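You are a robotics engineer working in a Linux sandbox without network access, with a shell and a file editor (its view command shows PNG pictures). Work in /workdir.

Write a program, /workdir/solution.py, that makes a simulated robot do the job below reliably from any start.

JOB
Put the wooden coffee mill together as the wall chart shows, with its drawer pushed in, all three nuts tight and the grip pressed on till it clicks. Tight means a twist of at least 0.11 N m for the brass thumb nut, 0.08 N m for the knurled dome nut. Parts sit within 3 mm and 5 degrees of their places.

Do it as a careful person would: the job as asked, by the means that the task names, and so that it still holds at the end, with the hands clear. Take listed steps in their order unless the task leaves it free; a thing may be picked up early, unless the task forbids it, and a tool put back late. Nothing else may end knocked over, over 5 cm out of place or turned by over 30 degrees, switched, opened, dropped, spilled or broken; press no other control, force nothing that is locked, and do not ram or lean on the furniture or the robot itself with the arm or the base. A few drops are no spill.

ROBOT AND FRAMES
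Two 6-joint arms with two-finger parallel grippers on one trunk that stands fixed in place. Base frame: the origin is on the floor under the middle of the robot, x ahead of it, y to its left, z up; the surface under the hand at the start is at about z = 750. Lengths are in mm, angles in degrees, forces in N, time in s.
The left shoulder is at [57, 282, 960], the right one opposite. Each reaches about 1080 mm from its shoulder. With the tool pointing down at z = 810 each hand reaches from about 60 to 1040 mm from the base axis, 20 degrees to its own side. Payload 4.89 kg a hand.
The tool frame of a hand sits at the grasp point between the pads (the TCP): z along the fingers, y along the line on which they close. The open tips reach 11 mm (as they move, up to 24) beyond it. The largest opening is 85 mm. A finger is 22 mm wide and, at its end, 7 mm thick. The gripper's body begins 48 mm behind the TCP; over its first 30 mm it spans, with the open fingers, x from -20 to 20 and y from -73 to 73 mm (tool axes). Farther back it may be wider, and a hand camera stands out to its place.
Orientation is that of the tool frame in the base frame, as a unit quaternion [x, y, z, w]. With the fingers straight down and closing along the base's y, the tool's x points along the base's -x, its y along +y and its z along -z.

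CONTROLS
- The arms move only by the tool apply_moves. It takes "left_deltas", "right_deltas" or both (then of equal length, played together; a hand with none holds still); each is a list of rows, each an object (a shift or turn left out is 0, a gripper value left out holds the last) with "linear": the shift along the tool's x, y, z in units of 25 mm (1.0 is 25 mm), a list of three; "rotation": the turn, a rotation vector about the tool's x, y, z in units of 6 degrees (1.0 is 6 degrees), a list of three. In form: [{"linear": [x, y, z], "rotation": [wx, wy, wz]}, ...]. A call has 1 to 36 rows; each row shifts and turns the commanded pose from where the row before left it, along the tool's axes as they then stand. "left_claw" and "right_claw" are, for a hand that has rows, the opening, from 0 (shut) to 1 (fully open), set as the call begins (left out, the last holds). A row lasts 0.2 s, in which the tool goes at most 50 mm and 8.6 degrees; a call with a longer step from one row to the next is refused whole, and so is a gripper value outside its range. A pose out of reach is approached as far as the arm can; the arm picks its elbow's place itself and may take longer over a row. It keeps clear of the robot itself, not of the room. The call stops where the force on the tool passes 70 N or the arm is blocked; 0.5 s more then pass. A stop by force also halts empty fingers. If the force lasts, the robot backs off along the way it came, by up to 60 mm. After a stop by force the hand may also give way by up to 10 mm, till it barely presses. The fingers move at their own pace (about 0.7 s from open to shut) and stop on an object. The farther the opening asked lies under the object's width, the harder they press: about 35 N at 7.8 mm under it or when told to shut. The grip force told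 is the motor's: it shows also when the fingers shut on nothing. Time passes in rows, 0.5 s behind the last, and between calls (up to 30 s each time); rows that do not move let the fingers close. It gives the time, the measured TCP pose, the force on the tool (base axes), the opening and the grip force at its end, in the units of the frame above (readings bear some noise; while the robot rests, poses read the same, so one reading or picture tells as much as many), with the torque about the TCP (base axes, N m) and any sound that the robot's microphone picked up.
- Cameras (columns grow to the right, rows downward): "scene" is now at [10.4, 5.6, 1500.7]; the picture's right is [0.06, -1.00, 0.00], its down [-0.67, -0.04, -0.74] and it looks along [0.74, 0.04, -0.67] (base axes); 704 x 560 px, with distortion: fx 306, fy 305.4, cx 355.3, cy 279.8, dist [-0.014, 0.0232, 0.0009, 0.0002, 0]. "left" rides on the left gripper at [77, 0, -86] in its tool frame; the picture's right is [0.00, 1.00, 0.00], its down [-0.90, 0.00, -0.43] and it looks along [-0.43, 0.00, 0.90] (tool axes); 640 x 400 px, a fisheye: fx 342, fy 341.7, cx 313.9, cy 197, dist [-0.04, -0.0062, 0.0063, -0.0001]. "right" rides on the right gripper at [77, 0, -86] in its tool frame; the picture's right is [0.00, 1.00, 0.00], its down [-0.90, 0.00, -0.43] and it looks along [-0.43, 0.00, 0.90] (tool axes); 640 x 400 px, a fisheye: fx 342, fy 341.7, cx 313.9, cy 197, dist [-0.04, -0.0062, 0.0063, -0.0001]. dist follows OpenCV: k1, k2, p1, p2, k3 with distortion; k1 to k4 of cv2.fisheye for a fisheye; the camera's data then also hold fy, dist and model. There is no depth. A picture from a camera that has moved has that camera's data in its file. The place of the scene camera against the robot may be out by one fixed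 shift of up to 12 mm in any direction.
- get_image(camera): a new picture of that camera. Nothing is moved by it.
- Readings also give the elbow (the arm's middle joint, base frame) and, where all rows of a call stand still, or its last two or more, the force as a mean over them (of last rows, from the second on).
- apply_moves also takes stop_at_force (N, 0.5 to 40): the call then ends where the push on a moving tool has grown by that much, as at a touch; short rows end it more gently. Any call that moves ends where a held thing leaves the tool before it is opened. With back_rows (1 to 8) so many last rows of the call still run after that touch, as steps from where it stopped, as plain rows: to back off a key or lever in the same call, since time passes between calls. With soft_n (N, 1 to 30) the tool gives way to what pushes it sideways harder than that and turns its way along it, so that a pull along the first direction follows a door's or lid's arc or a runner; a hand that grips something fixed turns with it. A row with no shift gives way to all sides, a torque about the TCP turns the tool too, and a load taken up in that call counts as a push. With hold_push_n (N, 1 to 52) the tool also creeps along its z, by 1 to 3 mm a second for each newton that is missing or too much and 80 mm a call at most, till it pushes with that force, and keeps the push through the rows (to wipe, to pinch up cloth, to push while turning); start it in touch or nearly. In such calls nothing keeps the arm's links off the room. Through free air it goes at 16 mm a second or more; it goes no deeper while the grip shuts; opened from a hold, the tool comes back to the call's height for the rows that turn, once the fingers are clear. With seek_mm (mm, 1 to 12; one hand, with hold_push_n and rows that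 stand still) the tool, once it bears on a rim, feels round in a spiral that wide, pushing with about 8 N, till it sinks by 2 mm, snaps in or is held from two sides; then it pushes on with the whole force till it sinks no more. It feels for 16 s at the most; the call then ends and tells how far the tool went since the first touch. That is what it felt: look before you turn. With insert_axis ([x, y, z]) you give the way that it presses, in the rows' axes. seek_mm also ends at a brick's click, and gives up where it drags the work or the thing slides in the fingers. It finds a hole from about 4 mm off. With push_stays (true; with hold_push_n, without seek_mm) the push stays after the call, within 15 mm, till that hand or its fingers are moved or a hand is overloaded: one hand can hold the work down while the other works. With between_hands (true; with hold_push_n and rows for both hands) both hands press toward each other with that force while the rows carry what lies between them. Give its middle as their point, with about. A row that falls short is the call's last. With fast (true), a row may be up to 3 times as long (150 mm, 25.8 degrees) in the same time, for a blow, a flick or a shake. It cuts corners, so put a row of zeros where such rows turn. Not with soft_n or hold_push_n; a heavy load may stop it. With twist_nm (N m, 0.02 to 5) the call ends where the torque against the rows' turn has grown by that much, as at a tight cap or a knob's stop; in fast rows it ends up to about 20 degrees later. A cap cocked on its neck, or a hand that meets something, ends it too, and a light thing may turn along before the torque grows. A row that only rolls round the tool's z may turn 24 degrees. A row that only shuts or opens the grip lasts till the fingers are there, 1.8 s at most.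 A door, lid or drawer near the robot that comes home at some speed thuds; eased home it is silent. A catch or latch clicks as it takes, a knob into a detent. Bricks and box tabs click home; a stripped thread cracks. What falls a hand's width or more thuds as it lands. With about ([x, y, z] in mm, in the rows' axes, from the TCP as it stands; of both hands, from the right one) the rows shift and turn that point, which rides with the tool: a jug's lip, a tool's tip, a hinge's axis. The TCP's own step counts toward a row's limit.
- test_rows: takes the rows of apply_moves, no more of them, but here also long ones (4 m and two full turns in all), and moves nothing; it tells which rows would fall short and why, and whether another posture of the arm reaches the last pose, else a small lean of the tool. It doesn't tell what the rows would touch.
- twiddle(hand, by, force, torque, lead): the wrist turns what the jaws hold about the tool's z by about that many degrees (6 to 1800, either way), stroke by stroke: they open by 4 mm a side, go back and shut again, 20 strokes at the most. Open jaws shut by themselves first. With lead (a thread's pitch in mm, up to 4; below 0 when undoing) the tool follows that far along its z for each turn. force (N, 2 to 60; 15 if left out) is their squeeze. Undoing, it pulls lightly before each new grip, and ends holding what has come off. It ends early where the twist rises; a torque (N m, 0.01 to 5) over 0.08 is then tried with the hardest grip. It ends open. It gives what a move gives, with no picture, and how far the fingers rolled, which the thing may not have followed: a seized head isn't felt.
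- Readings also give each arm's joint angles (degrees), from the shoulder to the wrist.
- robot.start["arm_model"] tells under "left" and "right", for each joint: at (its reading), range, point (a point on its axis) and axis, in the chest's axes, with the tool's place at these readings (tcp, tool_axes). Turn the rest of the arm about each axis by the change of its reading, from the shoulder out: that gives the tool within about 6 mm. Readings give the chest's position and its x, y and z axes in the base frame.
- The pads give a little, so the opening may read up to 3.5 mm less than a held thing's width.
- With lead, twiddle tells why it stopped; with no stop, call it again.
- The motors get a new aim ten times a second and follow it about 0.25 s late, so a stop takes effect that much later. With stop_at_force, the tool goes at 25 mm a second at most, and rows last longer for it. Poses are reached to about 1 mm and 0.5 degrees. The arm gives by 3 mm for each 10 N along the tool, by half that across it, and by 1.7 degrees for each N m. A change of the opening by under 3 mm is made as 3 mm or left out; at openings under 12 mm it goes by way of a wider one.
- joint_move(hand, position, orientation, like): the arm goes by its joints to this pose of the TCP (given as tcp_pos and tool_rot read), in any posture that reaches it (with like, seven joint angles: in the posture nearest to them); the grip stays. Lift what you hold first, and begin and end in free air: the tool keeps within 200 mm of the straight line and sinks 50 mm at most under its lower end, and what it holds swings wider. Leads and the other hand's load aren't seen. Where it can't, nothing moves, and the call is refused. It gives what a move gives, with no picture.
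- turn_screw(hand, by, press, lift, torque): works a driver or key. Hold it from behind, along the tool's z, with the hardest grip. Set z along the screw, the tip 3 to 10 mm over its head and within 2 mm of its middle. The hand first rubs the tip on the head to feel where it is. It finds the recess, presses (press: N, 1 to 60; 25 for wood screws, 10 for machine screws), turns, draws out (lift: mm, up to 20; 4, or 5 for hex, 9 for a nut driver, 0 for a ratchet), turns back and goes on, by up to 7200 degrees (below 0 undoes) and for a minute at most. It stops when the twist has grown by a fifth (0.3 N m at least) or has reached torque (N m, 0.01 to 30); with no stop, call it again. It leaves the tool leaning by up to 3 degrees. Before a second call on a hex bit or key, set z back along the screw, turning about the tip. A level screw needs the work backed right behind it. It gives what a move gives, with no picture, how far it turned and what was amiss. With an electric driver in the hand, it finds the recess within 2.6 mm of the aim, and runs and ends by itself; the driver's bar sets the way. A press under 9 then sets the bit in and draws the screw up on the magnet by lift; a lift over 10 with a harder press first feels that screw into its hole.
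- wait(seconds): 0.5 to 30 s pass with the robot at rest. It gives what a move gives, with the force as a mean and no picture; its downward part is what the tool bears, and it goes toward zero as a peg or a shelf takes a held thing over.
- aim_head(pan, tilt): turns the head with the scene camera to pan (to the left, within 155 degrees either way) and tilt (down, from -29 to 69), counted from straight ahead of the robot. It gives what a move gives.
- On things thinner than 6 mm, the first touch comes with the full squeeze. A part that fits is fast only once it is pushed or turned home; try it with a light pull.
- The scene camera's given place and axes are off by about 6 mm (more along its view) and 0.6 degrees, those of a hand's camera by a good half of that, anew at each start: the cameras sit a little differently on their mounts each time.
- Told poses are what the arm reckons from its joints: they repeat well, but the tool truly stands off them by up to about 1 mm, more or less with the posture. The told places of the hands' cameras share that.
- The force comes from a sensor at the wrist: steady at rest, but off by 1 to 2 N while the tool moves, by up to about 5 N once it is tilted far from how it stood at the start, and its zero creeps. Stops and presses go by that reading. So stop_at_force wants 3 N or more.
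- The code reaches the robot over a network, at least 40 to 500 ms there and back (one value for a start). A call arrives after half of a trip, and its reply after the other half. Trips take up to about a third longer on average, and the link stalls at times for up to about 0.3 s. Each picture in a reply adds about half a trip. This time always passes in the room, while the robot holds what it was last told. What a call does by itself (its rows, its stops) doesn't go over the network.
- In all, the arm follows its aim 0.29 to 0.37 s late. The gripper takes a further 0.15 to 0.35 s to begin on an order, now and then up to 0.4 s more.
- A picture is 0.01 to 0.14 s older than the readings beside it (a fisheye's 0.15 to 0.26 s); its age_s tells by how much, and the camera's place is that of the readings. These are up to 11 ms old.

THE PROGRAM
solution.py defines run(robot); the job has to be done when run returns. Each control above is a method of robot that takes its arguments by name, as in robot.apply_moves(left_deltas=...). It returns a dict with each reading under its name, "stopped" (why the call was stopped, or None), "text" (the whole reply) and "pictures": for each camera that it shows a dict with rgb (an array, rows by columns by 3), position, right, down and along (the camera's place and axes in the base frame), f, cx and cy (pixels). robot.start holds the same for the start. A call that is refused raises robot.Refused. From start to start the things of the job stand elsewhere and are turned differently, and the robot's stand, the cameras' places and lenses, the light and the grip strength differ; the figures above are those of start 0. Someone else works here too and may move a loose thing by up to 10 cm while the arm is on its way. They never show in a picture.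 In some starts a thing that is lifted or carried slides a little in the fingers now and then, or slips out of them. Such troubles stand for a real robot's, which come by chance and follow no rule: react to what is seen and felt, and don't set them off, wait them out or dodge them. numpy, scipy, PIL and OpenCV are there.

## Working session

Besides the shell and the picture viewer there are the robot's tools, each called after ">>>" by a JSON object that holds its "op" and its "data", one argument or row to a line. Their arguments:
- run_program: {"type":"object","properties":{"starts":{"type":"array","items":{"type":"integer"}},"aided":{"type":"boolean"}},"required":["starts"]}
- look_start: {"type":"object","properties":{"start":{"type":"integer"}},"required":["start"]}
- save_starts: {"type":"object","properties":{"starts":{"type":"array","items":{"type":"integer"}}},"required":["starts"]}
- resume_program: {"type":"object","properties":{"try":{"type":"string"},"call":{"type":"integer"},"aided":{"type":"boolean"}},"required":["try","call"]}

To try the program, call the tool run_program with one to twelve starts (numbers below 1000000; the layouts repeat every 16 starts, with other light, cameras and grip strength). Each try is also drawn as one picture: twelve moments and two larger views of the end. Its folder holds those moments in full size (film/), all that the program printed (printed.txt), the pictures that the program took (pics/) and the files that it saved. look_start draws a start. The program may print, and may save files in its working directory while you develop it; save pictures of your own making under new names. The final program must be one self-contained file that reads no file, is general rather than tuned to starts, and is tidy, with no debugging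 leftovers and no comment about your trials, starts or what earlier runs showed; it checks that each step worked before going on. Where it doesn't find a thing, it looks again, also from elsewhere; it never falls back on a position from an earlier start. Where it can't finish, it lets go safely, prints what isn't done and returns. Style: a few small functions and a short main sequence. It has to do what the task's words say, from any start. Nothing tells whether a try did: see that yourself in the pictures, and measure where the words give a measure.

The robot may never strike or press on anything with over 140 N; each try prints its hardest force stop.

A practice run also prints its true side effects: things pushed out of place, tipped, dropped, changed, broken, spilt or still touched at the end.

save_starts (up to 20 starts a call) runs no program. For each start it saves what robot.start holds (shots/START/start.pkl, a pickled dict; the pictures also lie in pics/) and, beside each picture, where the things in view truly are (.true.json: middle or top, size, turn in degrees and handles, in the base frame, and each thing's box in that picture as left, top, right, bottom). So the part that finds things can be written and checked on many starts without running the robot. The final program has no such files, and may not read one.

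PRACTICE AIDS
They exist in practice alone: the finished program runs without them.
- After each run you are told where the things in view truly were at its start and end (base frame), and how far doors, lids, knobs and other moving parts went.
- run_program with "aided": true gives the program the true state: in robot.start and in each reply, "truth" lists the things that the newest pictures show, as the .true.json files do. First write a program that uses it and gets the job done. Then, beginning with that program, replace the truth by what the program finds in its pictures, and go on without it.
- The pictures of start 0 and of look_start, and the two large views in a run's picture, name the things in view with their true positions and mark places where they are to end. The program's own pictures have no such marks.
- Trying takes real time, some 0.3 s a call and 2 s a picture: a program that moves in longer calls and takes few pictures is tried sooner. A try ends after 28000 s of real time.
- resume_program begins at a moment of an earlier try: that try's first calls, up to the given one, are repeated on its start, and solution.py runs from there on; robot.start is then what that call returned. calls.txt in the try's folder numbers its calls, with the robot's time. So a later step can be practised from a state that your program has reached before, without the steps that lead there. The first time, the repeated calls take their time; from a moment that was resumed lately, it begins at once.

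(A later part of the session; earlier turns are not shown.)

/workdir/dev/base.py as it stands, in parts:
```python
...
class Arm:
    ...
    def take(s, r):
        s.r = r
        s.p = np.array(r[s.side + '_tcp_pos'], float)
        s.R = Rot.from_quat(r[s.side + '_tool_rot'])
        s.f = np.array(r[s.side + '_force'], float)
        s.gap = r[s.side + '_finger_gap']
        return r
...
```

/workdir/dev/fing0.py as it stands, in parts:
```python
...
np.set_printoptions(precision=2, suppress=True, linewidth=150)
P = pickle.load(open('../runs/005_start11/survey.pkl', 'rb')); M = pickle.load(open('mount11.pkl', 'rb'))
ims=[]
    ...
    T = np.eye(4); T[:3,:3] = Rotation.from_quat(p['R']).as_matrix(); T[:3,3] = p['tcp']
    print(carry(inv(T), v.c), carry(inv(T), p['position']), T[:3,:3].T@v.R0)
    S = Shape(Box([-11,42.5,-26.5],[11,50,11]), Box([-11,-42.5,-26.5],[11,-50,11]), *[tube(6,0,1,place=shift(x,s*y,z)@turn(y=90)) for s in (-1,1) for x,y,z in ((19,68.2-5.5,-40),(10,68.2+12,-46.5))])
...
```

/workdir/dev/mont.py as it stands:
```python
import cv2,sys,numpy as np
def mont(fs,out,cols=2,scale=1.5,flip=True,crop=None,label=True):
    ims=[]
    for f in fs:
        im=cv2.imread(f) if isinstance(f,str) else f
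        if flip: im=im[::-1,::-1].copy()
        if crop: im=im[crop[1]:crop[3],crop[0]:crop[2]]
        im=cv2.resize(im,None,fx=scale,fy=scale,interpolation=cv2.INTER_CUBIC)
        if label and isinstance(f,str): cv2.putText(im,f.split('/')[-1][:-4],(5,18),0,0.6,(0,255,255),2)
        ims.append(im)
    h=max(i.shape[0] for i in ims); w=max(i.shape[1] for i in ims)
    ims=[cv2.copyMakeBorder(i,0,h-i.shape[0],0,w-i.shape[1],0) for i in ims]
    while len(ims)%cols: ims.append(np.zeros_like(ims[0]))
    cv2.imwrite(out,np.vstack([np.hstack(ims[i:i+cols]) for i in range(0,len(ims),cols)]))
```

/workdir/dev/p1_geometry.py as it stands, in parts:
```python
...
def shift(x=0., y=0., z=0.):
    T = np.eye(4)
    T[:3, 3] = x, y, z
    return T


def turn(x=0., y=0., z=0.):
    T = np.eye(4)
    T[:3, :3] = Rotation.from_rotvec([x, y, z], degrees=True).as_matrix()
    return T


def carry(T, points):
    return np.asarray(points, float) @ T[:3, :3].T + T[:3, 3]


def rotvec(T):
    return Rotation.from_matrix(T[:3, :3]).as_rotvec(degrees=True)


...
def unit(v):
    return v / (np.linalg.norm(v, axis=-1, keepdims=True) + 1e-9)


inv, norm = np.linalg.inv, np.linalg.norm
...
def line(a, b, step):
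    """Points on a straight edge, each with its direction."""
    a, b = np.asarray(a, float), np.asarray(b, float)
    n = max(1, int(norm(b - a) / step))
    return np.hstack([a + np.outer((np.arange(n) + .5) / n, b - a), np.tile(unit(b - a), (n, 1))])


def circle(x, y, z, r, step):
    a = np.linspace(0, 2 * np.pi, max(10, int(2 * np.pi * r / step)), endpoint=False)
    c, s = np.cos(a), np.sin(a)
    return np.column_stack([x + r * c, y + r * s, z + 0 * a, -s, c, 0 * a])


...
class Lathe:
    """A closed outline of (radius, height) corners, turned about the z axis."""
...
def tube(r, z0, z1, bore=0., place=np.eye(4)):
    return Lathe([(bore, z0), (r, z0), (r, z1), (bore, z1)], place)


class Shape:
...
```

View /workdir/pics/a.png

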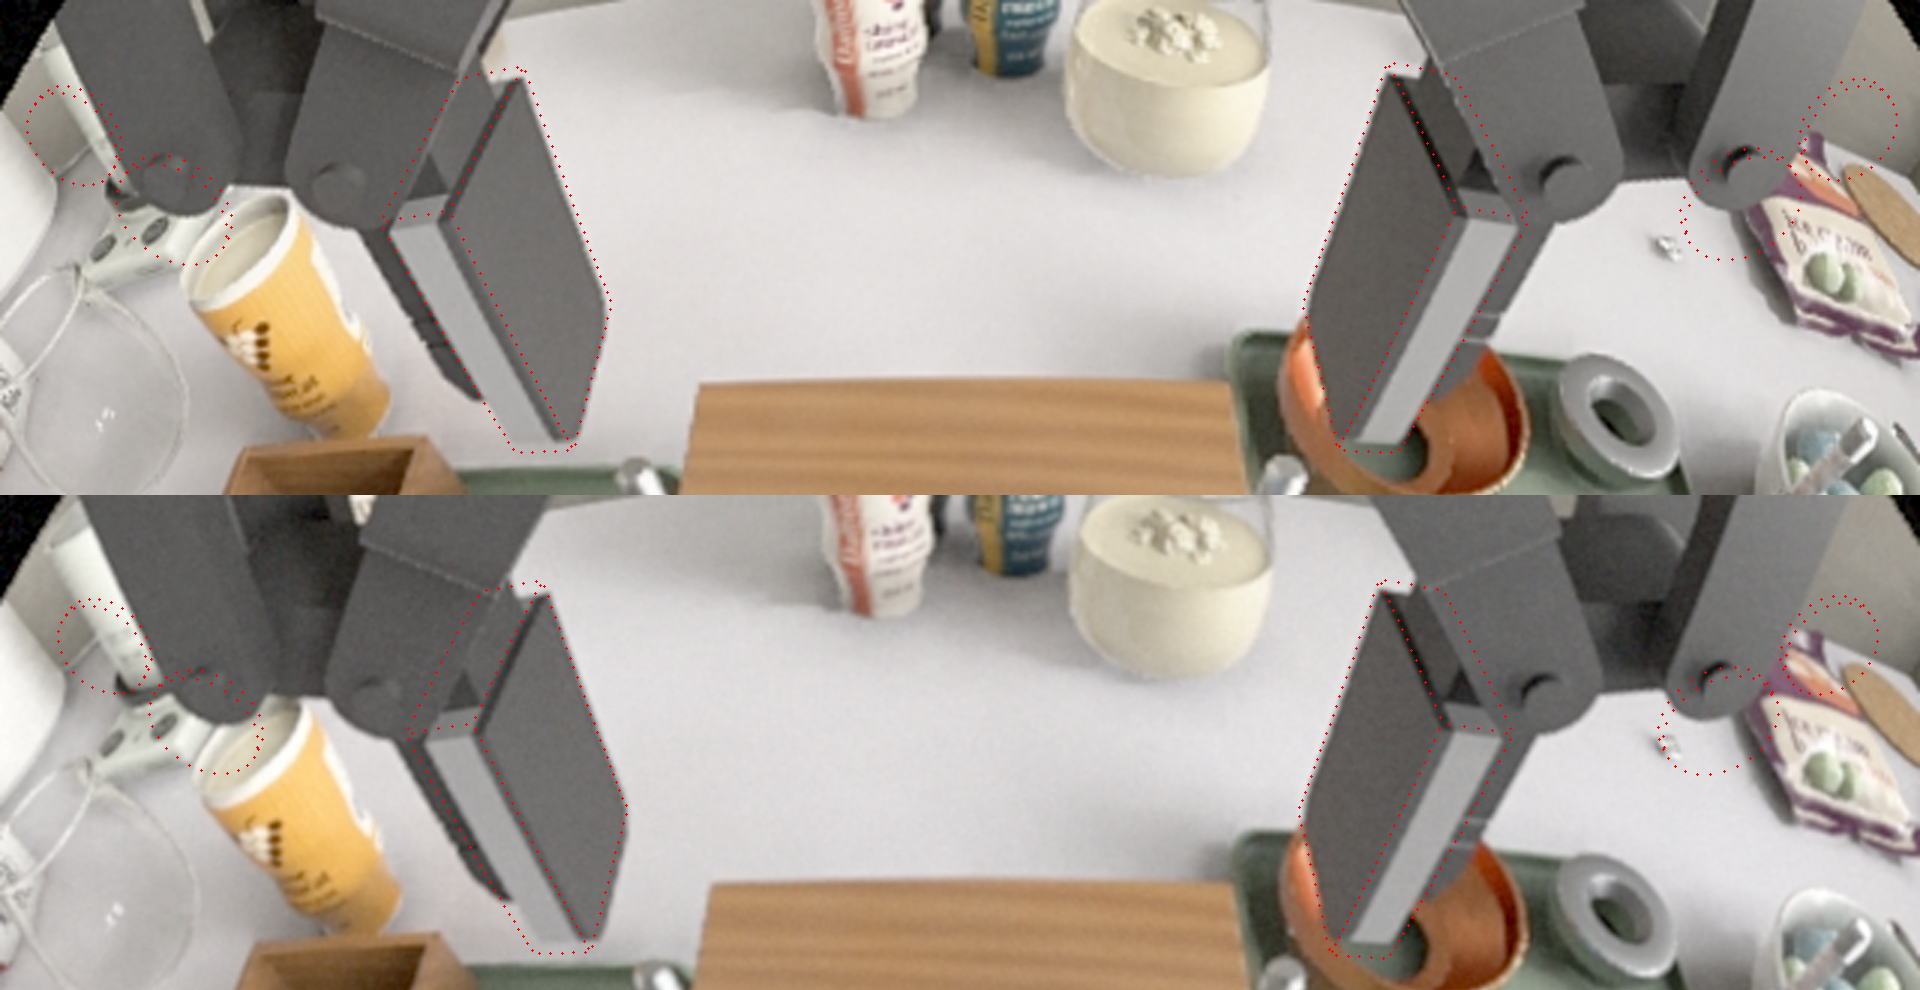

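```bash
cd /workdir/dev; python3 -c "
from mont import *
import pickle
ims=[]
for s in range(16):
    d=pickle.load(open(f'../shots/{s}/start.pkl','rb'))
    ims.append(d['pictures']['left' if s%2 else 'right']['rgb'][...,::-1].copy())
mont(ims,'../pics/a.png',4,0.75,True,(0,0,640,300))
"
```

```text
(no output)
```

View /workdir/pics/a.png

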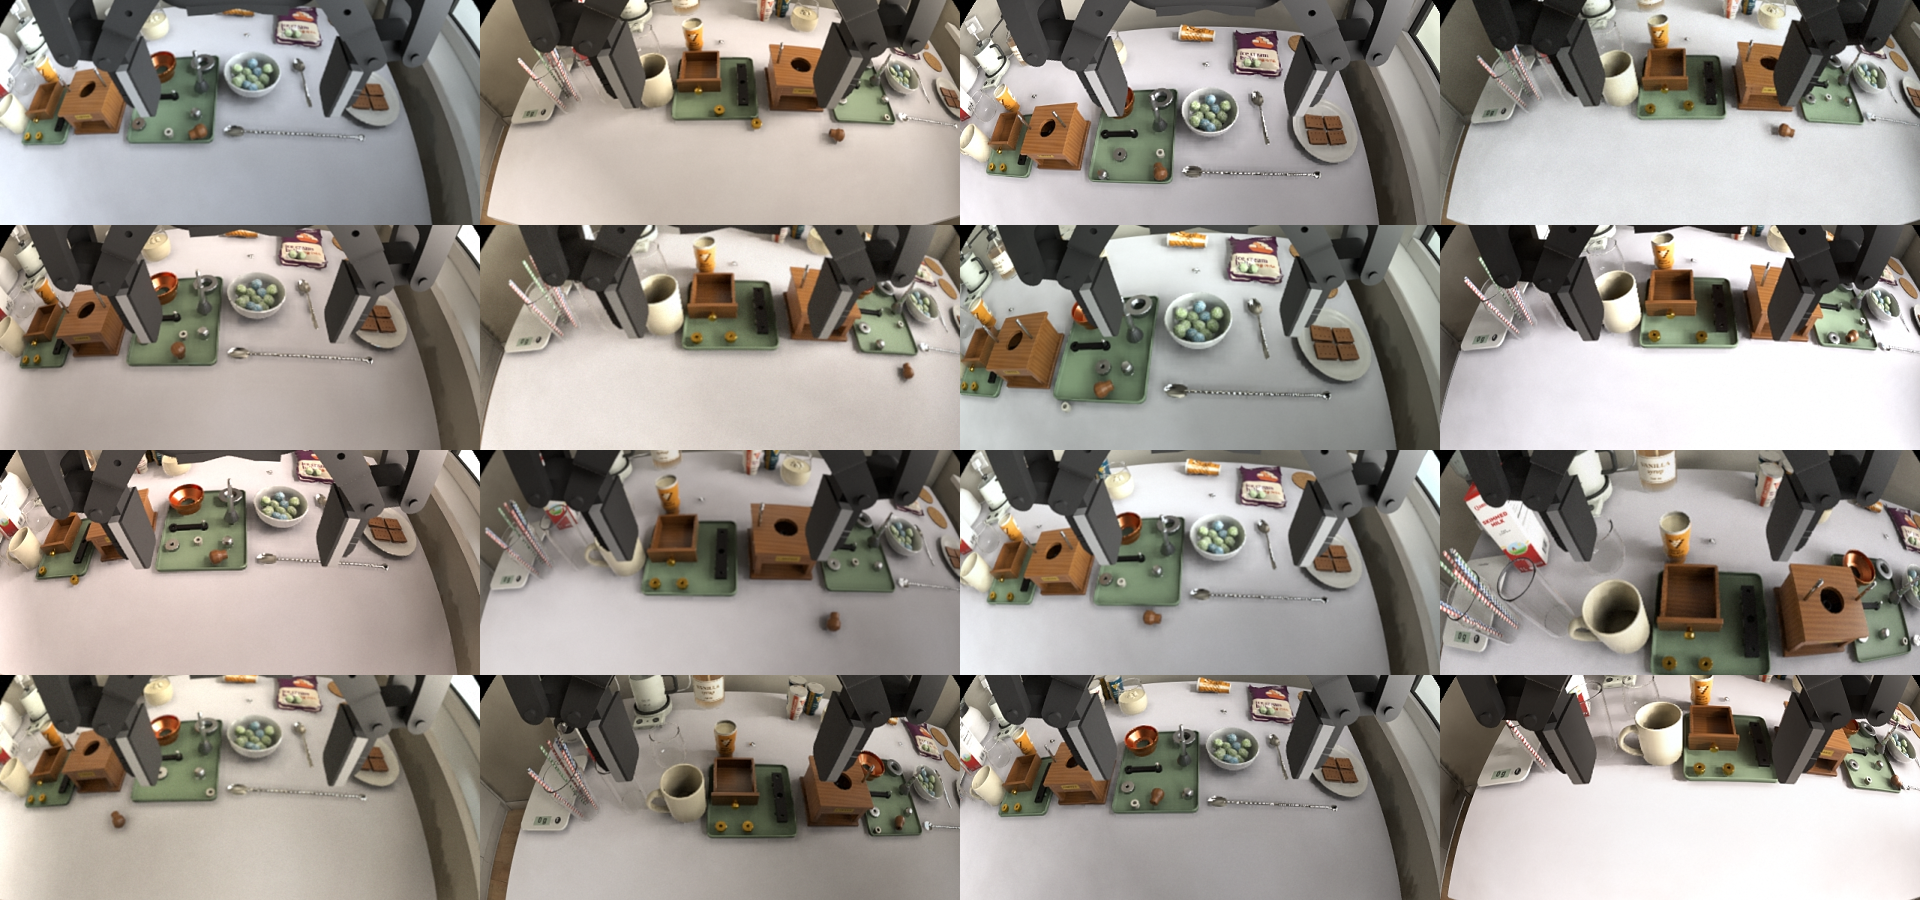

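```bash
cd /workdir/dev; cat > p2_vision.py <<'E'

# ---------------------------------------------------------------- pictures


class View:
    """A hand camera's picture, with the camera's pose and what stands in its way."""

    def __init__(self, picture, pose, white, blockers=()):
        self.pose, self.eye, self.blockers = pose, pose[:3, 3], list(blockers)
        self.focal, self.centre = np.array([picture['f'], picture['fy']]), np.array([picture['cx'], picture['cy']])
        self.dist = np.r_[picture['dist'][::-1], 1]
        self.colour = cv2.GaussianBlur(picture['rgb'].astype(np.float32), (0, 0), .8) / white.astype(np.float32)
        self.tone = np.sqrt(self.colour + .04)
        self.size = np.array(self.colour.shape[1::-1])
        gx, gy = (cv2.Sobel(self.tone, -1, *d, scale=1 / 8) for d in ((1, 0), (0, 1)))
        self.noise = max(np.percentile(np.hypot(norm(gx, axis=2), norm(gy, axis=2)), 25), .0015)
        across = [norm(gx * np.cos(a) + gy * np.sin(a), axis=2) for a in np.arange(12) * np.pi / 12]
        self.edginess = [self.strength(across[k] - 1.2 * across[k - 6]).astype(np.float32) for k in range(12)]
        self.spread = {}

    def strength(self, gradient):
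        return np.clip((gradient - self.noise) / (.012 + 2 * self.noise), 0, 1)

    def project(self, points):
        q = (points - self.eye) @ self.pose[:3, :3]
        r = np.hypot(q[..., 0], q[..., 1]) + 1e-9
        angle = np.arctan2(r, q[..., 2])
        return self.centre + self.focal * q[..., :2] * (angle * np.polyval(self.dist, angle ** 2) / r)[..., None]

    def shows(self, uv, margin=4):
        return (uv > margin).all(-1) & (uv < self.size - margin).all(-1) & (norm(uv - self.centre, axis=-1) < 335)

    def read(self, image, uv):
        flat = uv.reshape(len(uv), -1, 2).astype(np.float32)
        return cv2.remap(image, flat, None, cv2.INTER_LINEAR, borderMode=cv2.BORDER_REPLICATE).reshape(*uv.shape[:-1], -1)

    def outline(self, shape, T, others=(), step=None):
        """Edge points of a shape that should show: own coordinates, pixels and normals in the picture."""
        points, ways = shape.edges(T, self.eye, (*self.blockers, *others), step)
        uv = self.project(carry(T, points))
        normals = unit(self.project(carry(T, points + .1 * ways)) - uv)[:, ::-1] * [1, -1]
        keep = self.shows(uv)
        return points[keep], uv[keep], normals[keep]

    def support(self, uv, normals, slack):
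        """Mean edge strength under outlines (..., n, 2), each point allowed to be off by slack pixels."""
        if slack not in self.spread:
            kernel = cv2.getStructuringElement(cv2.MORPH_ELLIPSE, (2 * slack + 1,) * 2)
            self.spread[slack] = np.stack([cv2.GaussianBlur(cv2.dilate(e, kernel), (0, 0), .3 + slack / 2)
                                           for e in self.edginess])
        way = np.round(np.arctan2(normals[..., 1], normals[..., 0]) * 12 / np.pi).astype(int) % 12
        u, v = np.moveaxis(np.clip(uv + .5, 0, self.size - 1).astype(int), -1, 0)
        return self.spread[slack][way, v, u].mean(-1)

    def snap(self, uv, normals, reach):
        """How far along its normal each point has to go to lie on an edge, and how clear that edge is."""
        offsets = np.arange(-reach - .75, reach + .8, .25)
        across = uv[:, None] + offsets[:, None] * normals[:, None]
        tone = sum(self.read(self.tone, across + k * normals[:, None, ::-1] * [1, -1]) for k in (-1, 0, 1)) / 3
        slope, offsets = norm(tone[:, 4:] - tone[:, :-4], axis=2), offsets[2:-2]
        peak = (slope[:, 1:-1] >= slope[:, :-2]) & (slope[:, 1:-1] >= slope[:, 2:])
        merit = peak * np.sqrt(slope[:, 1:-1]) * np.exp(-.7 * (offsets[1:-1] / reach) ** 2)
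        rows, best = np.arange(len(uv)), merit.argmax(1)
        return offsets[best + 1], self.strength(slope[rows, best + 1]) * peak[rows, best]


def nudge(T, q, frame):
    """The pose T after a shift q[:3] and a turn q[3:] in the given frame."""
    return frame @ shift(*q[:3]) @ turn(*q[3:]) @ inv(frame) @ T


def fit(shape, T, views, give, axes=np.eye(4), pivot=None, others=(), expected=None, reaches=(5, 3, 2, 1.5)):
    """Pulls a pose onto the edges in the views; returns it and the share of its edges that were seen.

    give: how far the pose may differ from the expected one, along and about the axes (0 holds it)."""
    expected, give = T if expected is None else expected, np.array(give, float)
    frame = axes.copy()
    frame[:3, 3] = carry(expected, shape.middle if pivot is None else pivot)
    off = inv(frame) @ T @ inv(expected) @ frame
    q, free = np.r_[off[:3, 3], rotvec(off)], np.flatnonzero(give)
    for reach in reaches:
        seen = [(view, *view.outline(shape, nudge(expected, q, frame), others)) for view in views]
        seen = [(view, points, uv, normals, *view.snap(uv, normals, reach)) for view, points, uv, normals in seen
                if len(points) > 5]
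        if not seen:
            return T, 0.

        def misses(q):
            pose = nudge(expected, q, frame)
            return np.concatenate([((view.project(carry(pose, points)) - uv) * normals).sum(1) - gone
                                   for view, points, uv, normals, gone, _ in seen])

        clear = np.concatenate([s[5] for s in seen])
        miss = misses(q)
        slopes = np.column_stack([(misses(q + .01 * np.eye(6)[k]) - miss) / .01 * give[k] for k in free])
        step = np.zeros(len(free))
        for scale in (1, .5, .3, .3, .3):
            weight = clear / (1 + ((miss + slopes @ step) / (scale * reach)) ** 2) ** 2 * 150 * len(seen) / len(clear)
            step = -np.linalg.solve(slopes.T * weight @ slopes + np.eye(len(free)),
                                    slopes.T * weight @ miss + q[free] / give[free])
        q[free] += step * give[free]
    return nudge(expected, q, frame), float(np.mean(clear * np.exp(-((miss + slopes @ step) / 1.2) ** 2)))


def grid(*axes):
    return np.stack(np.meshgrid(*axes, indexing='ij'), -1).reshape(-1, len(axes))


def span(half, step):
    return np.arange(-int(half / step), int(half / step) + 1) * step


def best_shift(shape, T, views, shifts, slack, others=()):
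    """The best supported among shifted copies of a pose, and its support."""
    total, count = np.zeros(len(shifts)), 0
    for view in views:
        points, _, normals = view.outline(shape, T, others, 1.5 + shape.radius / 12)
        if len(points) > 5:
            total += view.support(view.project(carry(T, points) + shifts[:, None]), normals, slack) * len(points)
            count += len(points)
    return shift(*shifts[total.argmax()]) @ T, total.max() / max(count, 1)
E
cat > fing1.py <<'E'
exec(open('p1_geometry.py').read()); exec(open('p2_vision.py').read())
import pickle, time
from mont import mont
np.set_printoptions(precision=2, suppress=True, linewidth=150)
def toolpose(p, q):
    T = np.eye(4); T[:3,:3] = Rotation.from_quat(q).as_matrix(); T[:3,3] = p; return T
def told(pic):
    T = np.eye(4); T[:3,:3] = Rotation.from_matrix(np.column_stack([pic['right'], pic['down'], pic['along']])).as_matrix(); T[:3,3] = pic['position']; return T
def white(pic): return np.median(pic['rgb'][60:160,200:440].reshape(-1,3),0)
class Lines(Shape):
    def __init__(self, e): self.e = e; self.middle = np.zeros(3); self.radius = 50
    def edges(self, T, eye, others=(), step=None): return self.e[:, :3], self.e[:, 3:]
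def pads(g):
    y, tip, top, a, b = g
    return Lines(np.vstack([line(np.multiply(p,[1,s,1]), np.multiply(q,[1,s,1]), 1.) for s in (-1,1) for p,q in (
        ((-11,y,top+2),(-11,y,tip-2)), ((-9,y,tip),(9,y,tip)), ((11,y+a,top+2),(11,y+a,tip-2)), ((11,y+b,top+2),(11,y+b,tip-10)), ((11,y+2,top),(11,y+6,top)))]))
data=[]
for s in range(16):
    d=pickle.load(open(f'../shots/{s}/start.pkl','rb'))
    for side in ('left','right'):
        pic=d['pictures'][side]; data.append((s,side,pic,inv(toolpose(d[side+'_tcp_pos'],d[side+'_tool_rot']))@told(pic)))
if __name__=='__main__':
    M = pickle.load(open('mount11.pkl', 'rb'))
    S = pads([42.55,11,-26.5,1.15,7.5]); ims=[]
    for s,side,pic,mt in data:
        v = View(pic, mt, white(pic))
        T,sup = best_shift(S, np.eye(4), [v], grid(span(8,1),span(8,1),span(16,1.5))@mt[:3,:3].T, 2)
        T,sc = fit(S, T, [v], [4,4,6,.3,.3,.3], mt, mt[:3,3], expected=np.eye(4))
        c = inv(mt)@inv(T)@mt
        print(s, side, mt[:3,3], c[:3,3], rotvec(c), round(sup,2), round(sc,2), round(v.noise,4), white(pic), M[side] if s==11 else '')
        if s in (11,13):
            im = cv2.resize((255*(pic['rgb'][..., ::-1]/255)**.6).astype(np.uint8), None, fx=3, fy=3, interpolation=cv2.INTER_CUBIC)
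            for q in v.outline(S,T)[1]: cv2.circle(im, tuple((q*3+1).round().astype(int)), 1, (0,0,255), -1)
            ims.append(im[3*235:])
    mont(ims[:3], '../pics/a.png', 1, 1)
E
python3 fing1.py
```

```text
0 left [ 76.8  -0.5 -86.6] [3.7  1.21 2.59] [0.   0.16 0.11] 0.99 0.78 0.0024 [252. 249. 253.] 
0 right [ 78.3  -0.4 -86.6] [-1.77  3.39 -4.62] [ 0.03 -0.06 -0.19] 0.99 0.73 0.0022 [166. 171. 179.] 
1 left [ 76.8   -0.07 -86.5 ] [ 2.51 -0.87  3.56] [-0.01  0.09  0.03] 0.99 0.77 0.0022 [198. 185. 174.] 
1 right [ 75.7   0.2 -86.5] [-1.55 -1.56 -4.02] [0.06 0.22 0.13] 0.98 0.74 0.0042 [161. 153. 146.] 
2 left [ 76.7    0.25 -86.2 ] [-0.92 -0.79  0.89] [-0.01  0.08  0.1 ] 0.98 0.72 0.0031 [240. 238. 242.] 
2 right [ 75.83  -1.   -85.55] [ 1.4   1.04 -8.57] [-0.02  0.25  0.1 ] 1.0 0.86 0.0022 [177. 173. 176.] 
3 left [ 76.4  -0.4 -86.6] [ 2.66 -2.1   3.92] [0.09 0.23 0.09] 0.98 0.74 0.0033 [230. 232. 233.] 
3 right [ 77.8  -1.6 -86.2] [ 0.1   0.03 -3.8 ] [0.1  0.09 0.02] 1.0 0.77 0.0016 [238. 238. 236.] 
4 left [ 76.3   0.2 -86.6] [ 2.   -2.9   4.14] [0.12 0.16 0.  ] 0.99 0.8 0.002 [189. 177. 170.] 
4 right [ 77.   -1.3 -86. ] [ 0.53  3.04 -2.57] [-0.07  0.06 -0.07] 0.98 0.77 0.0021 [190. 178. 172.] 
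5 left [ 76.5   0.4 -86.5] [ 1.58  0.24 -4.81] [-0.03  0.16  0.07] 0.97 0.72 0.003 [216. 207. 200.] 
5 right [ 76.4   -1.67 -86.39] [4.95 0.85 1.45] [-0.1   0.26  0.17] 0.98 0.83 0.0031 [185. 178. 174.] 
6 left [ 77.2  -0.4 -86.5] [-0.77  0.51 -3.25] [-0.03  0.05 -0.05] 0.98 0.79 0.0022 [255. 252. 245.] 
6 right [ 77.65   0.72 -86.19] [-2.33 -0.3  -6.61] [-0.04  0.07  0.02] 0.99 0.81 0.0022 [157. 161. 160.] 
7 left [ 76.5   0.6 -86.5] [ 0.28  1.9  -0.99] [ 0.02 -0.07 -0.11] 0.99 0.8 0.0015 [254. 252. 254.] 
7 right [ 75.9   -1.07 -86.2 ] [0.5  0.29 4.53] [0.03 0.08 0.21] 0.99 0.78 0.0034 [225. 216. 218.] 
8 left [ 76.2    0.07 -86.8 ] [ 0.67 -2.4  -1.8 ] [-0.1   0.09  0.07] 0.98 0.81 0.0046 [178. 167. 168.] 
8 right [ 77.1  -2.  -86.3] [-2.65  2.7  -3.05] [-0.07  0.04  0.26] 0.99 0.81 0.0024 [210. 193. 186.] 
9 left [ 76.8   0.1 -86.4] [-1.62  0.37  2.48] [0.01 0.09 0.05] 0.98 0.75 0.0019 [193. 187. 185.] 
9 right [ 77.8    0.77 -86.3 ] [-1.73  0.53  0.84] [ 0.02 -0.01 -0.06] 0.99 0.77 0.0044 [148. 144. 143.] 
10 left [ 76.9   0.9 -86.7] [-1.63 -1.89  7.86] [-0.03  0.19  0.03] 0.98 0.8 0.0016 [244. 243. 241.] 
10 right [ 75.23   0.12 -86.25] [0.42 1.12 0.64] [-0.05  0.09 -0.09] 0.99 0.75 0.0024 [165. 165. 167.] 
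11 left [ 76.7  -0.4 -86.8] [-0.99  0.66  4.35] [0.03 0.04 0.05] 0.99 0.75 0.0039 [154. 151. 149.] [-1.83  0.2   5.07 -0.01  0.08 -0.39]
11 right [ 78.1  -0.2 -86.3] [-2.02  2.08  9.6 ] [-0.05 -0.15 -0.03] 0.99 0.81 0.0026 [188. 183. 183.] [-1.89  0.86  9.46 -0.05 -0.33 -0.1 ]
12 left [ 76.67  -0.52 -86.55] [ 6.31  1.96 -0.04] [ 0.1   0.11 -0.05] 0.98 0.8 0.0036 [237. 219. 207.] 
12 right [ 77.3  -1.3 -86.1] [ 0.26  0.05 -2.61] [ 0.    0.02 -0.14] 0.98 0.72 0.0034 [202. 193. 181.] 
13 left [ 76.7  -0.2 -86.7] [ 0.78 -0.95  8.59] [0.03 0.21 0.12] 0.98 0.81 0.0028 [167. 160. 153.] 
13 right [ 78.1    0.23 -86.3 ] [ 0.13  0.87 -0.46] [ 0.01 -0.15 -0.19] 0.99 0.72 0.0024 [182. 170. 163.] 
14 left [ 76.55   0.08 -86.39] [-0.4  -3.39  1.54] [-0.03  0.15  0.04] 0.99 0.8 0.0034 [201. 197. 193.] 
14 right [ 76.6  -1.2 -86.2] [-0.6  -2.51  4.79] [-0.01  0.14  0.08] 0.98 0.83 0.0029 [159. 155. 154.] 
15 left [ 77.3   0.3 -86.5] [-0.4   1.13  9.46] [-0.02  0.16  0.15] 0.98 0.77 0.0015 [255. 253. 252.] 
15 right [ 76.1   1.6 -86.2] [ 3.17  0.24 -4.72] [-0.03  0.13  0.12] 0.98 0.81 0.0039 [198. 195. 193.] 
```

```bash
cd /workdir/dev; cat > fing2.py <<'E'
from fing1 import *
from scipy.optimize import least_squares
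P = pickle.load(open('../runs/005_start11/survey.pkl', 'rb'))
for i,p in enumerate(P):
    if i%2==0:
        m = inv(toolpose(p['tcp'],p['R']))@told(p); print(i,p['side'],m[:3,3], rotvec(inv(data[23][3])@m))
PL = Shape(Box([-60,-60,77],[60,60,85],[(0,0,21.7)]))
S = pads([42.55,11,-26.5,1.15,7.5])
for side, idx, mt in (('right', range(8), data[23][3]), ('left', range(25, 30), data[22][3])):
    V = [View(P[i], mt, white(P[0])) for i in idx]
    T,sup = best_shift(S, np.eye(4), V, grid(span(8,1),span(8,1),span(16,1.5))@mt[:3,:3].T, 2)
    T,sc = fit(S, T, V, [4,4,6,.3,.3,.3], mt, mt[:3,3], expected=np.eye(4))
    m0 = inv(T)@mt; print(side, 'finger mount', m0[:3,3], rotvec(inv(mt)@m0))
    V = [View(P[i], toolpose(P[i]['tcp'],P[i]['R'])@m0, white(P[0])) for i in idx]
    for v in V:
        B,sc = fit(PL, shift(690,20,750), [v], [5,5,5,0,0,3]); print('   ', B[:3,3], rotvec(B)[2].round(2), round(sc,2))
E
python3 fing2.py
```

```text
0 right [ 77.8   0.  -86.2] [ 0.01 -0.   -0.01]
2 right [ 77.33   0.87 -86.1 ] [ 0.1   0.03 -0.06]
4 right [ 77.72  -0.11 -85.6 ] [ 0.01  0.01 -0.08]
6 right [ 77.85  -0.2  -87.04] [-0.01 -0.   -0.06]
8 right [ 77.47  -0.1  -86.85] [0.01 0.03 0.08]
10 right [ 77.71  -0.34 -86.92] [-0.   -0.03 -0.07]
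12 right [ 77.37   1.02 -87.25] [ 0.09 -0.01  0.  ]
14 right [ 76.8    0.86 -86.09] [-0.03  0.09 -0.01]
16 right [ 77.82  -0.44 -86.7 ] [ 0.04  0.04 -0.02]
18 right [ 78.18   0.04 -86.79] [-0.05  0.03 -0.1 ]
20 right [ 78.02  -0.4  -86.65] [-0.09 -0.01 -0.02]
22 right [ 77.77  -0.22 -86.71] [-0.01  0.09 -0.06]
24 right [ 76.2   -1.09 -86.03] [ 0.07  0.08 -0.02]
26 left [ 77.27  -0.12 -86.53] [ 0.01  0.03 -0.01]
28 left [ 76.37   0.05 -86.25] [-0.01  0.08  0.03]
30 left [ 76.86  -0.24 -86.41] [-0.   -0.02 -0.04]
32 left [ 76.36  -0.03 -86.51] [ 0.03 -0.09 -0.04]
34 left [ 76.1   -0.17 -86.6 ] [ 0.08 -0.06 -0.  ]
36 left [ 76.55  -0.15 -86.38] [ 0.09 -0.01 -0.01]
right finger mount [ 72.21  -2.03 -78.35] [-0.16 -0.26 -0.03]
    [689.91  19.64 750.77] -0.07 0.75
    [690.1   19.38 750.03] 0.11 0.79
    [690.05  20.33 749.74] 0.22 0.75
    [689.56  20.29 750.02] 0.01 0.77
    [690.05  19.66 749.83] 0.03 0.78
    [690.34  20.25 750.22] 0.18 0.73
    [691.21  19.84 750.43] 0.08 0.79
    [690.59  21.74 749.92] 0.07 0.79
left finger mount [ 74.23  -1.47 -83.14] [0.03 0.05 0.01]
    [690.11  19.45 750.32] -0.11 0.71
    [690.19  20.19 749.03] 0.24 0.71
    [689.93  19.29 750.09] -0.2 0.76
    [689.37  19.09 749.58] 0.13 0.75
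    [689.9   19.93 747.54] 0.02 0.75
```

```bash
cd /workdir/dev; cat > m0.py <<'E'
from fing1 import *
P = pickle.load(open('../runs/005_start11/survey.pkl', 'rb'))
S = pads([42.55,11,-26.5,1.15,7.5])
MT={}
for side, idx, mt in (('right', range(8), data[23][3]), ('left', range(25, 30), data[22][3])):
    V = [View(P[i], mt, white(P[0])) for i in idx]
    T,sup = best_shift(S, np.eye(4), V, grid(span(8,1),span(8,1),span(16,1.5))@mt[:3,:3].T, 2)
    T,sc = fit(S, T, V, [4,4,6,.3,.3,.3], mt, mt[:3,3], expected=np.eye(4))
    MT[side] = inv(T)@mt
def VW(i):
    v = View(P[i], toolpose(P[i]['tcp'],P[i]['R'])@MT[P[i]['side']], white(P[0])); v.rgb = P[i]['rgb']; return v
def overlay(v, items, size=480, pad=8, gamma=.65):
    uvs = [v.outline(s, T, [(a,b) for a,b in items if a is not s])[1] for s, T in items]
    uv = uvs[0]; c = (uv.min(0)+uv.max(0))/2; h = (uv.max(0)-uv.min(0)).max()/2+pad; k = size/2/h
    A = np.array([[k,0,size/2-k*c[0]],[0,k,size/2-k*c[1]]])
    im = cv2.warpAffine((255*(v.rgb[..., ::-1]/255)**gamma).astype(np.uint8), A, (size,size), flags=cv2.INTER_CUBIC)
    for u,col in zip(uvs,[(255,0,255)]+[(255,255,0)]*20):
        for q in u@A[:,:2].T+A[:,2]: cv2.circle(im, tuple(q.round().astype(int)), 1, col, -1)
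    return im
E
cat > m1.py <<'E'
from m0 import *
BODY = Shape(Box([-60,-60,77],[60,60,85],[(0,0,21.7)]), Box([-62,-62,0],[62,62,8]), Box([-50,44,8],[55,55,77]), Box([-50,-44,8],[55,-55,77]), Box([-50,-44,49],[-42,44,77]), Box([45,-44,8],[55,44,77]),
  tube(3,85,141,place=shift(0,49)), tube(3,85,141,place=shift(0,-49)))
DRAWER = Shape(Box([-8,-47,0],[0,47,39]), Box([0,-42.5,0],[93,-37.5,36]), Box([0,42.5,0],[93,37.5,36]), Box([88,-37.5,0],[93,37.5,36]), Box([0,-37.5,0],[88,37.5,4]),
  Lathe([(0,0),(3.5,0),(3.5,11),(8,12),(8,19),(0,20)], shift(-8,0,19.5)@turn(y=-90)))
ims=[]
for S,T,idx,g in ((BODY,shift(690,20,750),(6,7,1),[5,5,1,0,0,3]),(DRAWER,shift(683.5,228,754)@turn(z=-2),(30,31),[5,5,1,0,0,3]),(DRAWER,shift(671.5,200,754)@turn(z=-2),(32,),[5,5,0,0,0,3])):
    V=[VW(i) for i in idx]; T,sc=fit(S,T,V,g); print(T[:3,3],rotvec(T),sc)
    ims+=[overlay(v,[(S,T)],640) for v in V]
mont(ims,'../pics/a.png',3,1)
E
python3 m1.py
```

```text
[690.11  19.76 750.72] [ 0.    0.   -0.18] 0.5733297995046719
[683.19 227.65 752.83] [ 0.    0.   -1.73] 0.6340404893078868
[672.1 200.6 754. ] [ 0.    0.   -2.83] 0.3458756641754666
```

View /workdir/pics/a.png

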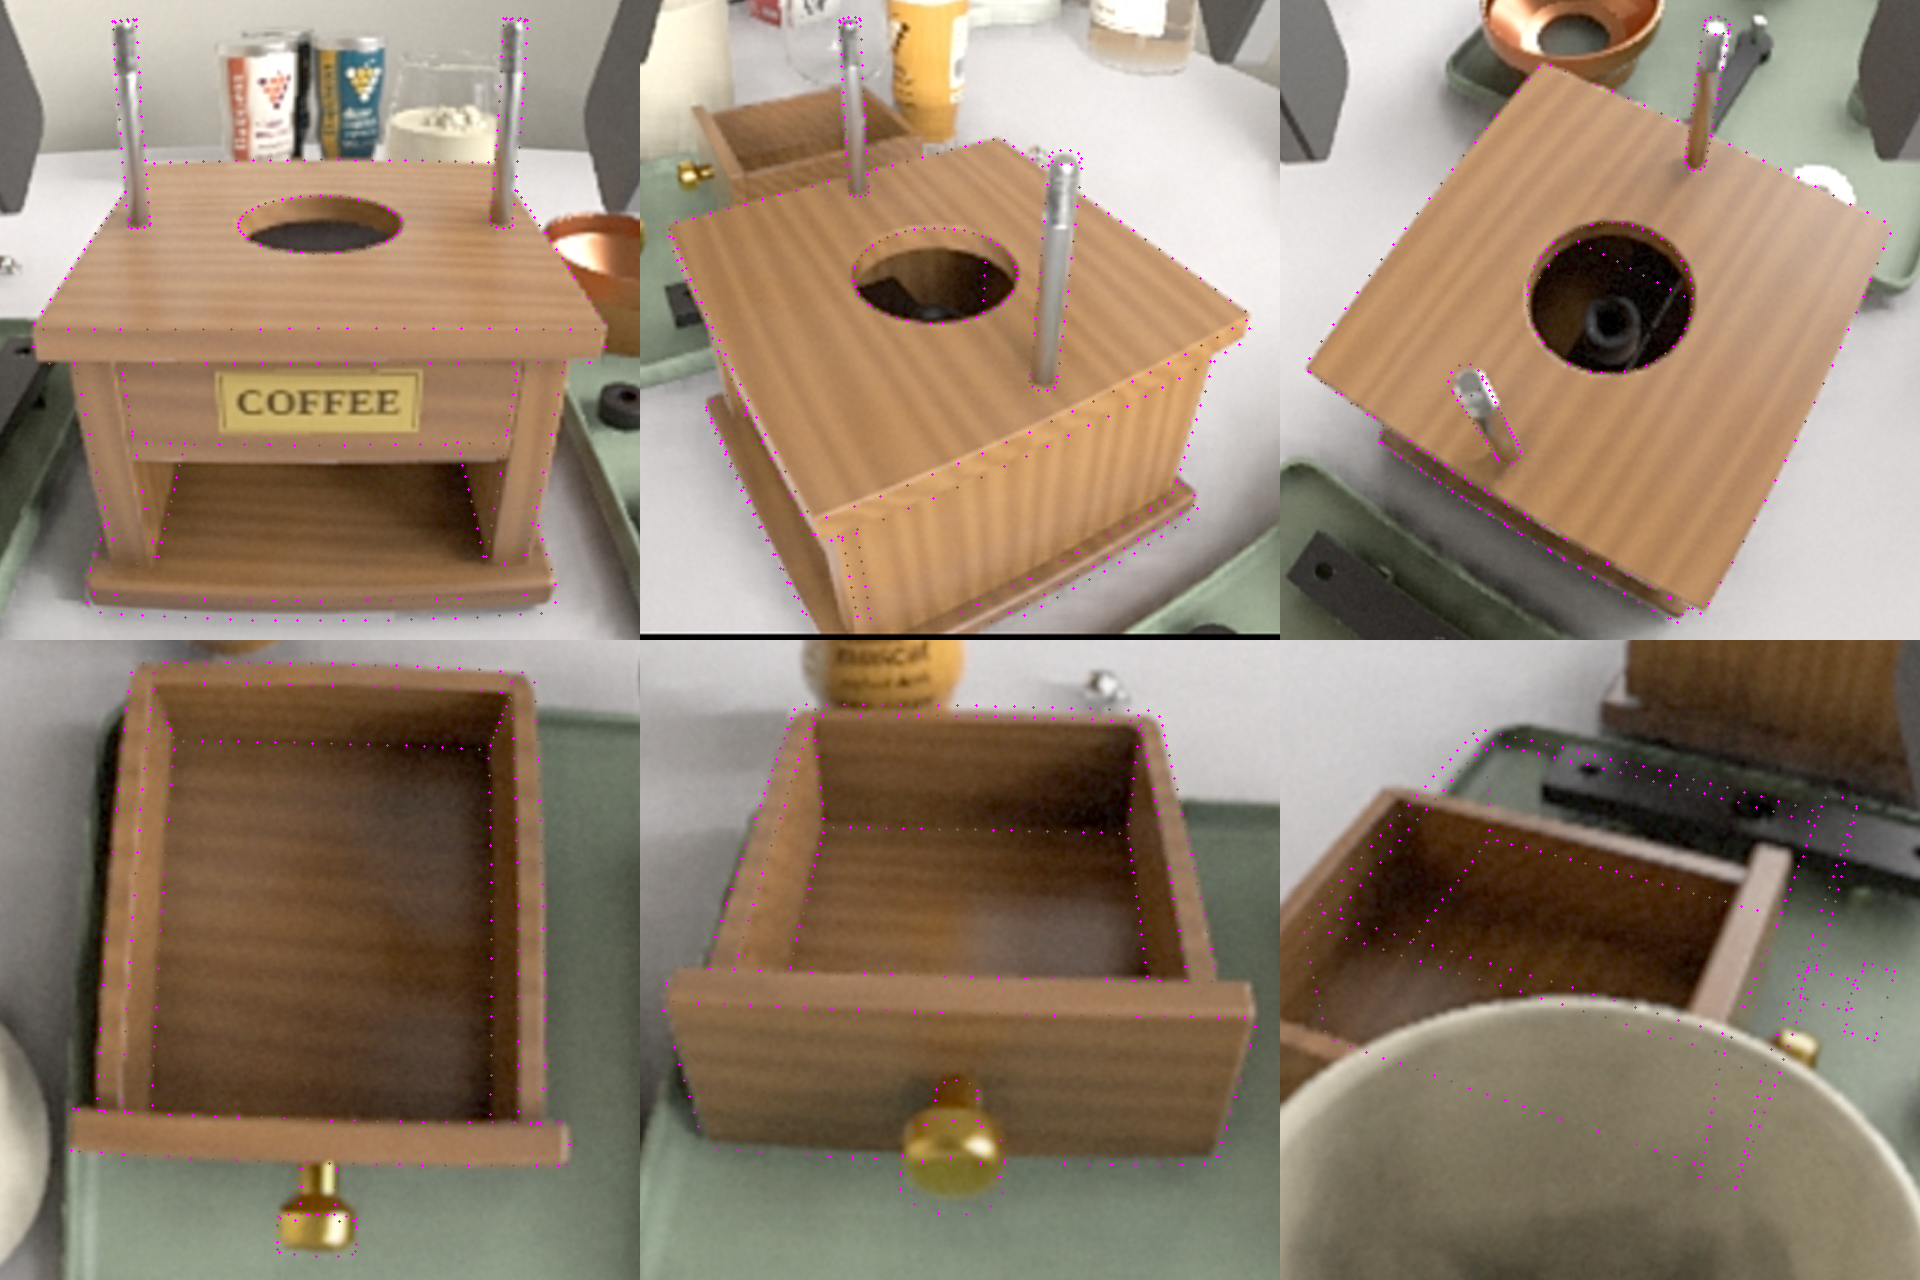

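```bash
cd /workdir/dev; cat > m2.py <<'E'
from m0 import *
def merit(S,T,V):
    tot=0;n=0
    for v in V:
        pts,uv,nm=v.outline(S,T,step=1.5)
        g=norm(v.read(v.tone,uv+.6*nm)-v.read(v.tone,uv-.6*nm),axis=1)
        tot+=np.sqrt(g).sum(); n+=len(g)
    return tot/n
def tune(name,make,d,T,idx,give,size=480):
    V=[VW(i) for i in idx]; d=dict(d)
    for steps in ((-2,-1,1,2),(-1,-.5,.5,1),(-.5,-.25,.25,.5)):
        T,sc=fit(make(**d),T,V,give)
        for k in d:
            best=merit(make(**d),T,V); d0=d[k]
            for s in steps:
                m=merit(make(**{**d,k:d0+s}),T,V)
                if m>best: best=m; d[k]=d0+s
    T,sc=fit(make(**d),T,V,give); print(name,d,T[:3,3],rotvec(T),sc)
    return [overlay(v,[(make(**d),T)],size) for v in V]
if __name__=='__main__':
    def body(a,zb,r,b,b0,b1,f,w,wi,zo,py,pt): return Shape(Box([-a,-a,zb],[a,a,85],[(0,0,r)]), Box([-b,-b,b0],[b,b,b1]), Box([-f,wi,b1],[w,w,zb]), Box([-f,-wi,b1],[w,-w,zb]), Box([-f,-wi,zo],[-44,wi,zb]), Box([44,-wi,b1],[w,wi,zb]),
      tube(3,85,pt,place=shift(0,py)), tube(3,85,pt,place=shift(0,-py)))
    def drawer(t,w,h,L,bw,bi,bh,kr,kz,ke): return Shape(Box([-t,-w,0],[0,w,h]), Box([0,-bw,0],[L,-bi,bh]), Box([0,bw,0],[L,bi,bh]), Box([L-5,-bi,0],[L,bi,bh]), Box([0,-bi,0],[L-5,bi,4]),
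      Lathe([(0,0),(3.5,0),(3.5,11),(kr,12),(kr,ke),(0,ke)], shift(-t,0,kz)@turn(y=-90)))
    ims=tune('body',body,dict(a=60,zb=77,r=21.7,b=62,b0=1.5,b1=8,f=53,w=54,wi=44,zo=46,py=49,pt=141),shift(690,20,750),(6,7,0,1,3,26),[5,5,0,0,0,3],640)[:3]
    ims+=tune('drawer',drawer,dict(t=8,w=46.5,h=39,L=93,bw=42,bi=37.5,bh=35,kr=7.5,kz=19.5,ke=18),shift(683.5,228,754)@turn(z=-2),(30,31,32),[5,5,0,0,0,3],640)
    mont(ims,'../pics/a.png',3,1)
E
time python3 m2.py
```

```text
body {'a': 60, 'zb': 78.25, 'r': 21.7, 'b': 60.25, 'b0': 2.0, 'b1': 11.5, 'f': 55, 'w': 54.5, 'wi': 44.5, 'zo': 48.25, 'py': 49, 'pt': 140.0} [689.99  20.14 750.  ] [0.  0.  0.1] 0.640237671318702
drawer {'t': 8, 'w': 46.75, 'h': 37.75, 'L': 92.5, 'bw': 42.75, 'bi': 37.5, 'bh': 34.0, 'kr': 5.75, 'kz': 19.25, 'ke': 17} [683.5  227.53 754.  ] [ 0.    0.   -1.67] 0.6407050470575859
real	1m57.659s
user	1m57.186s
sys	0m0.621s
```

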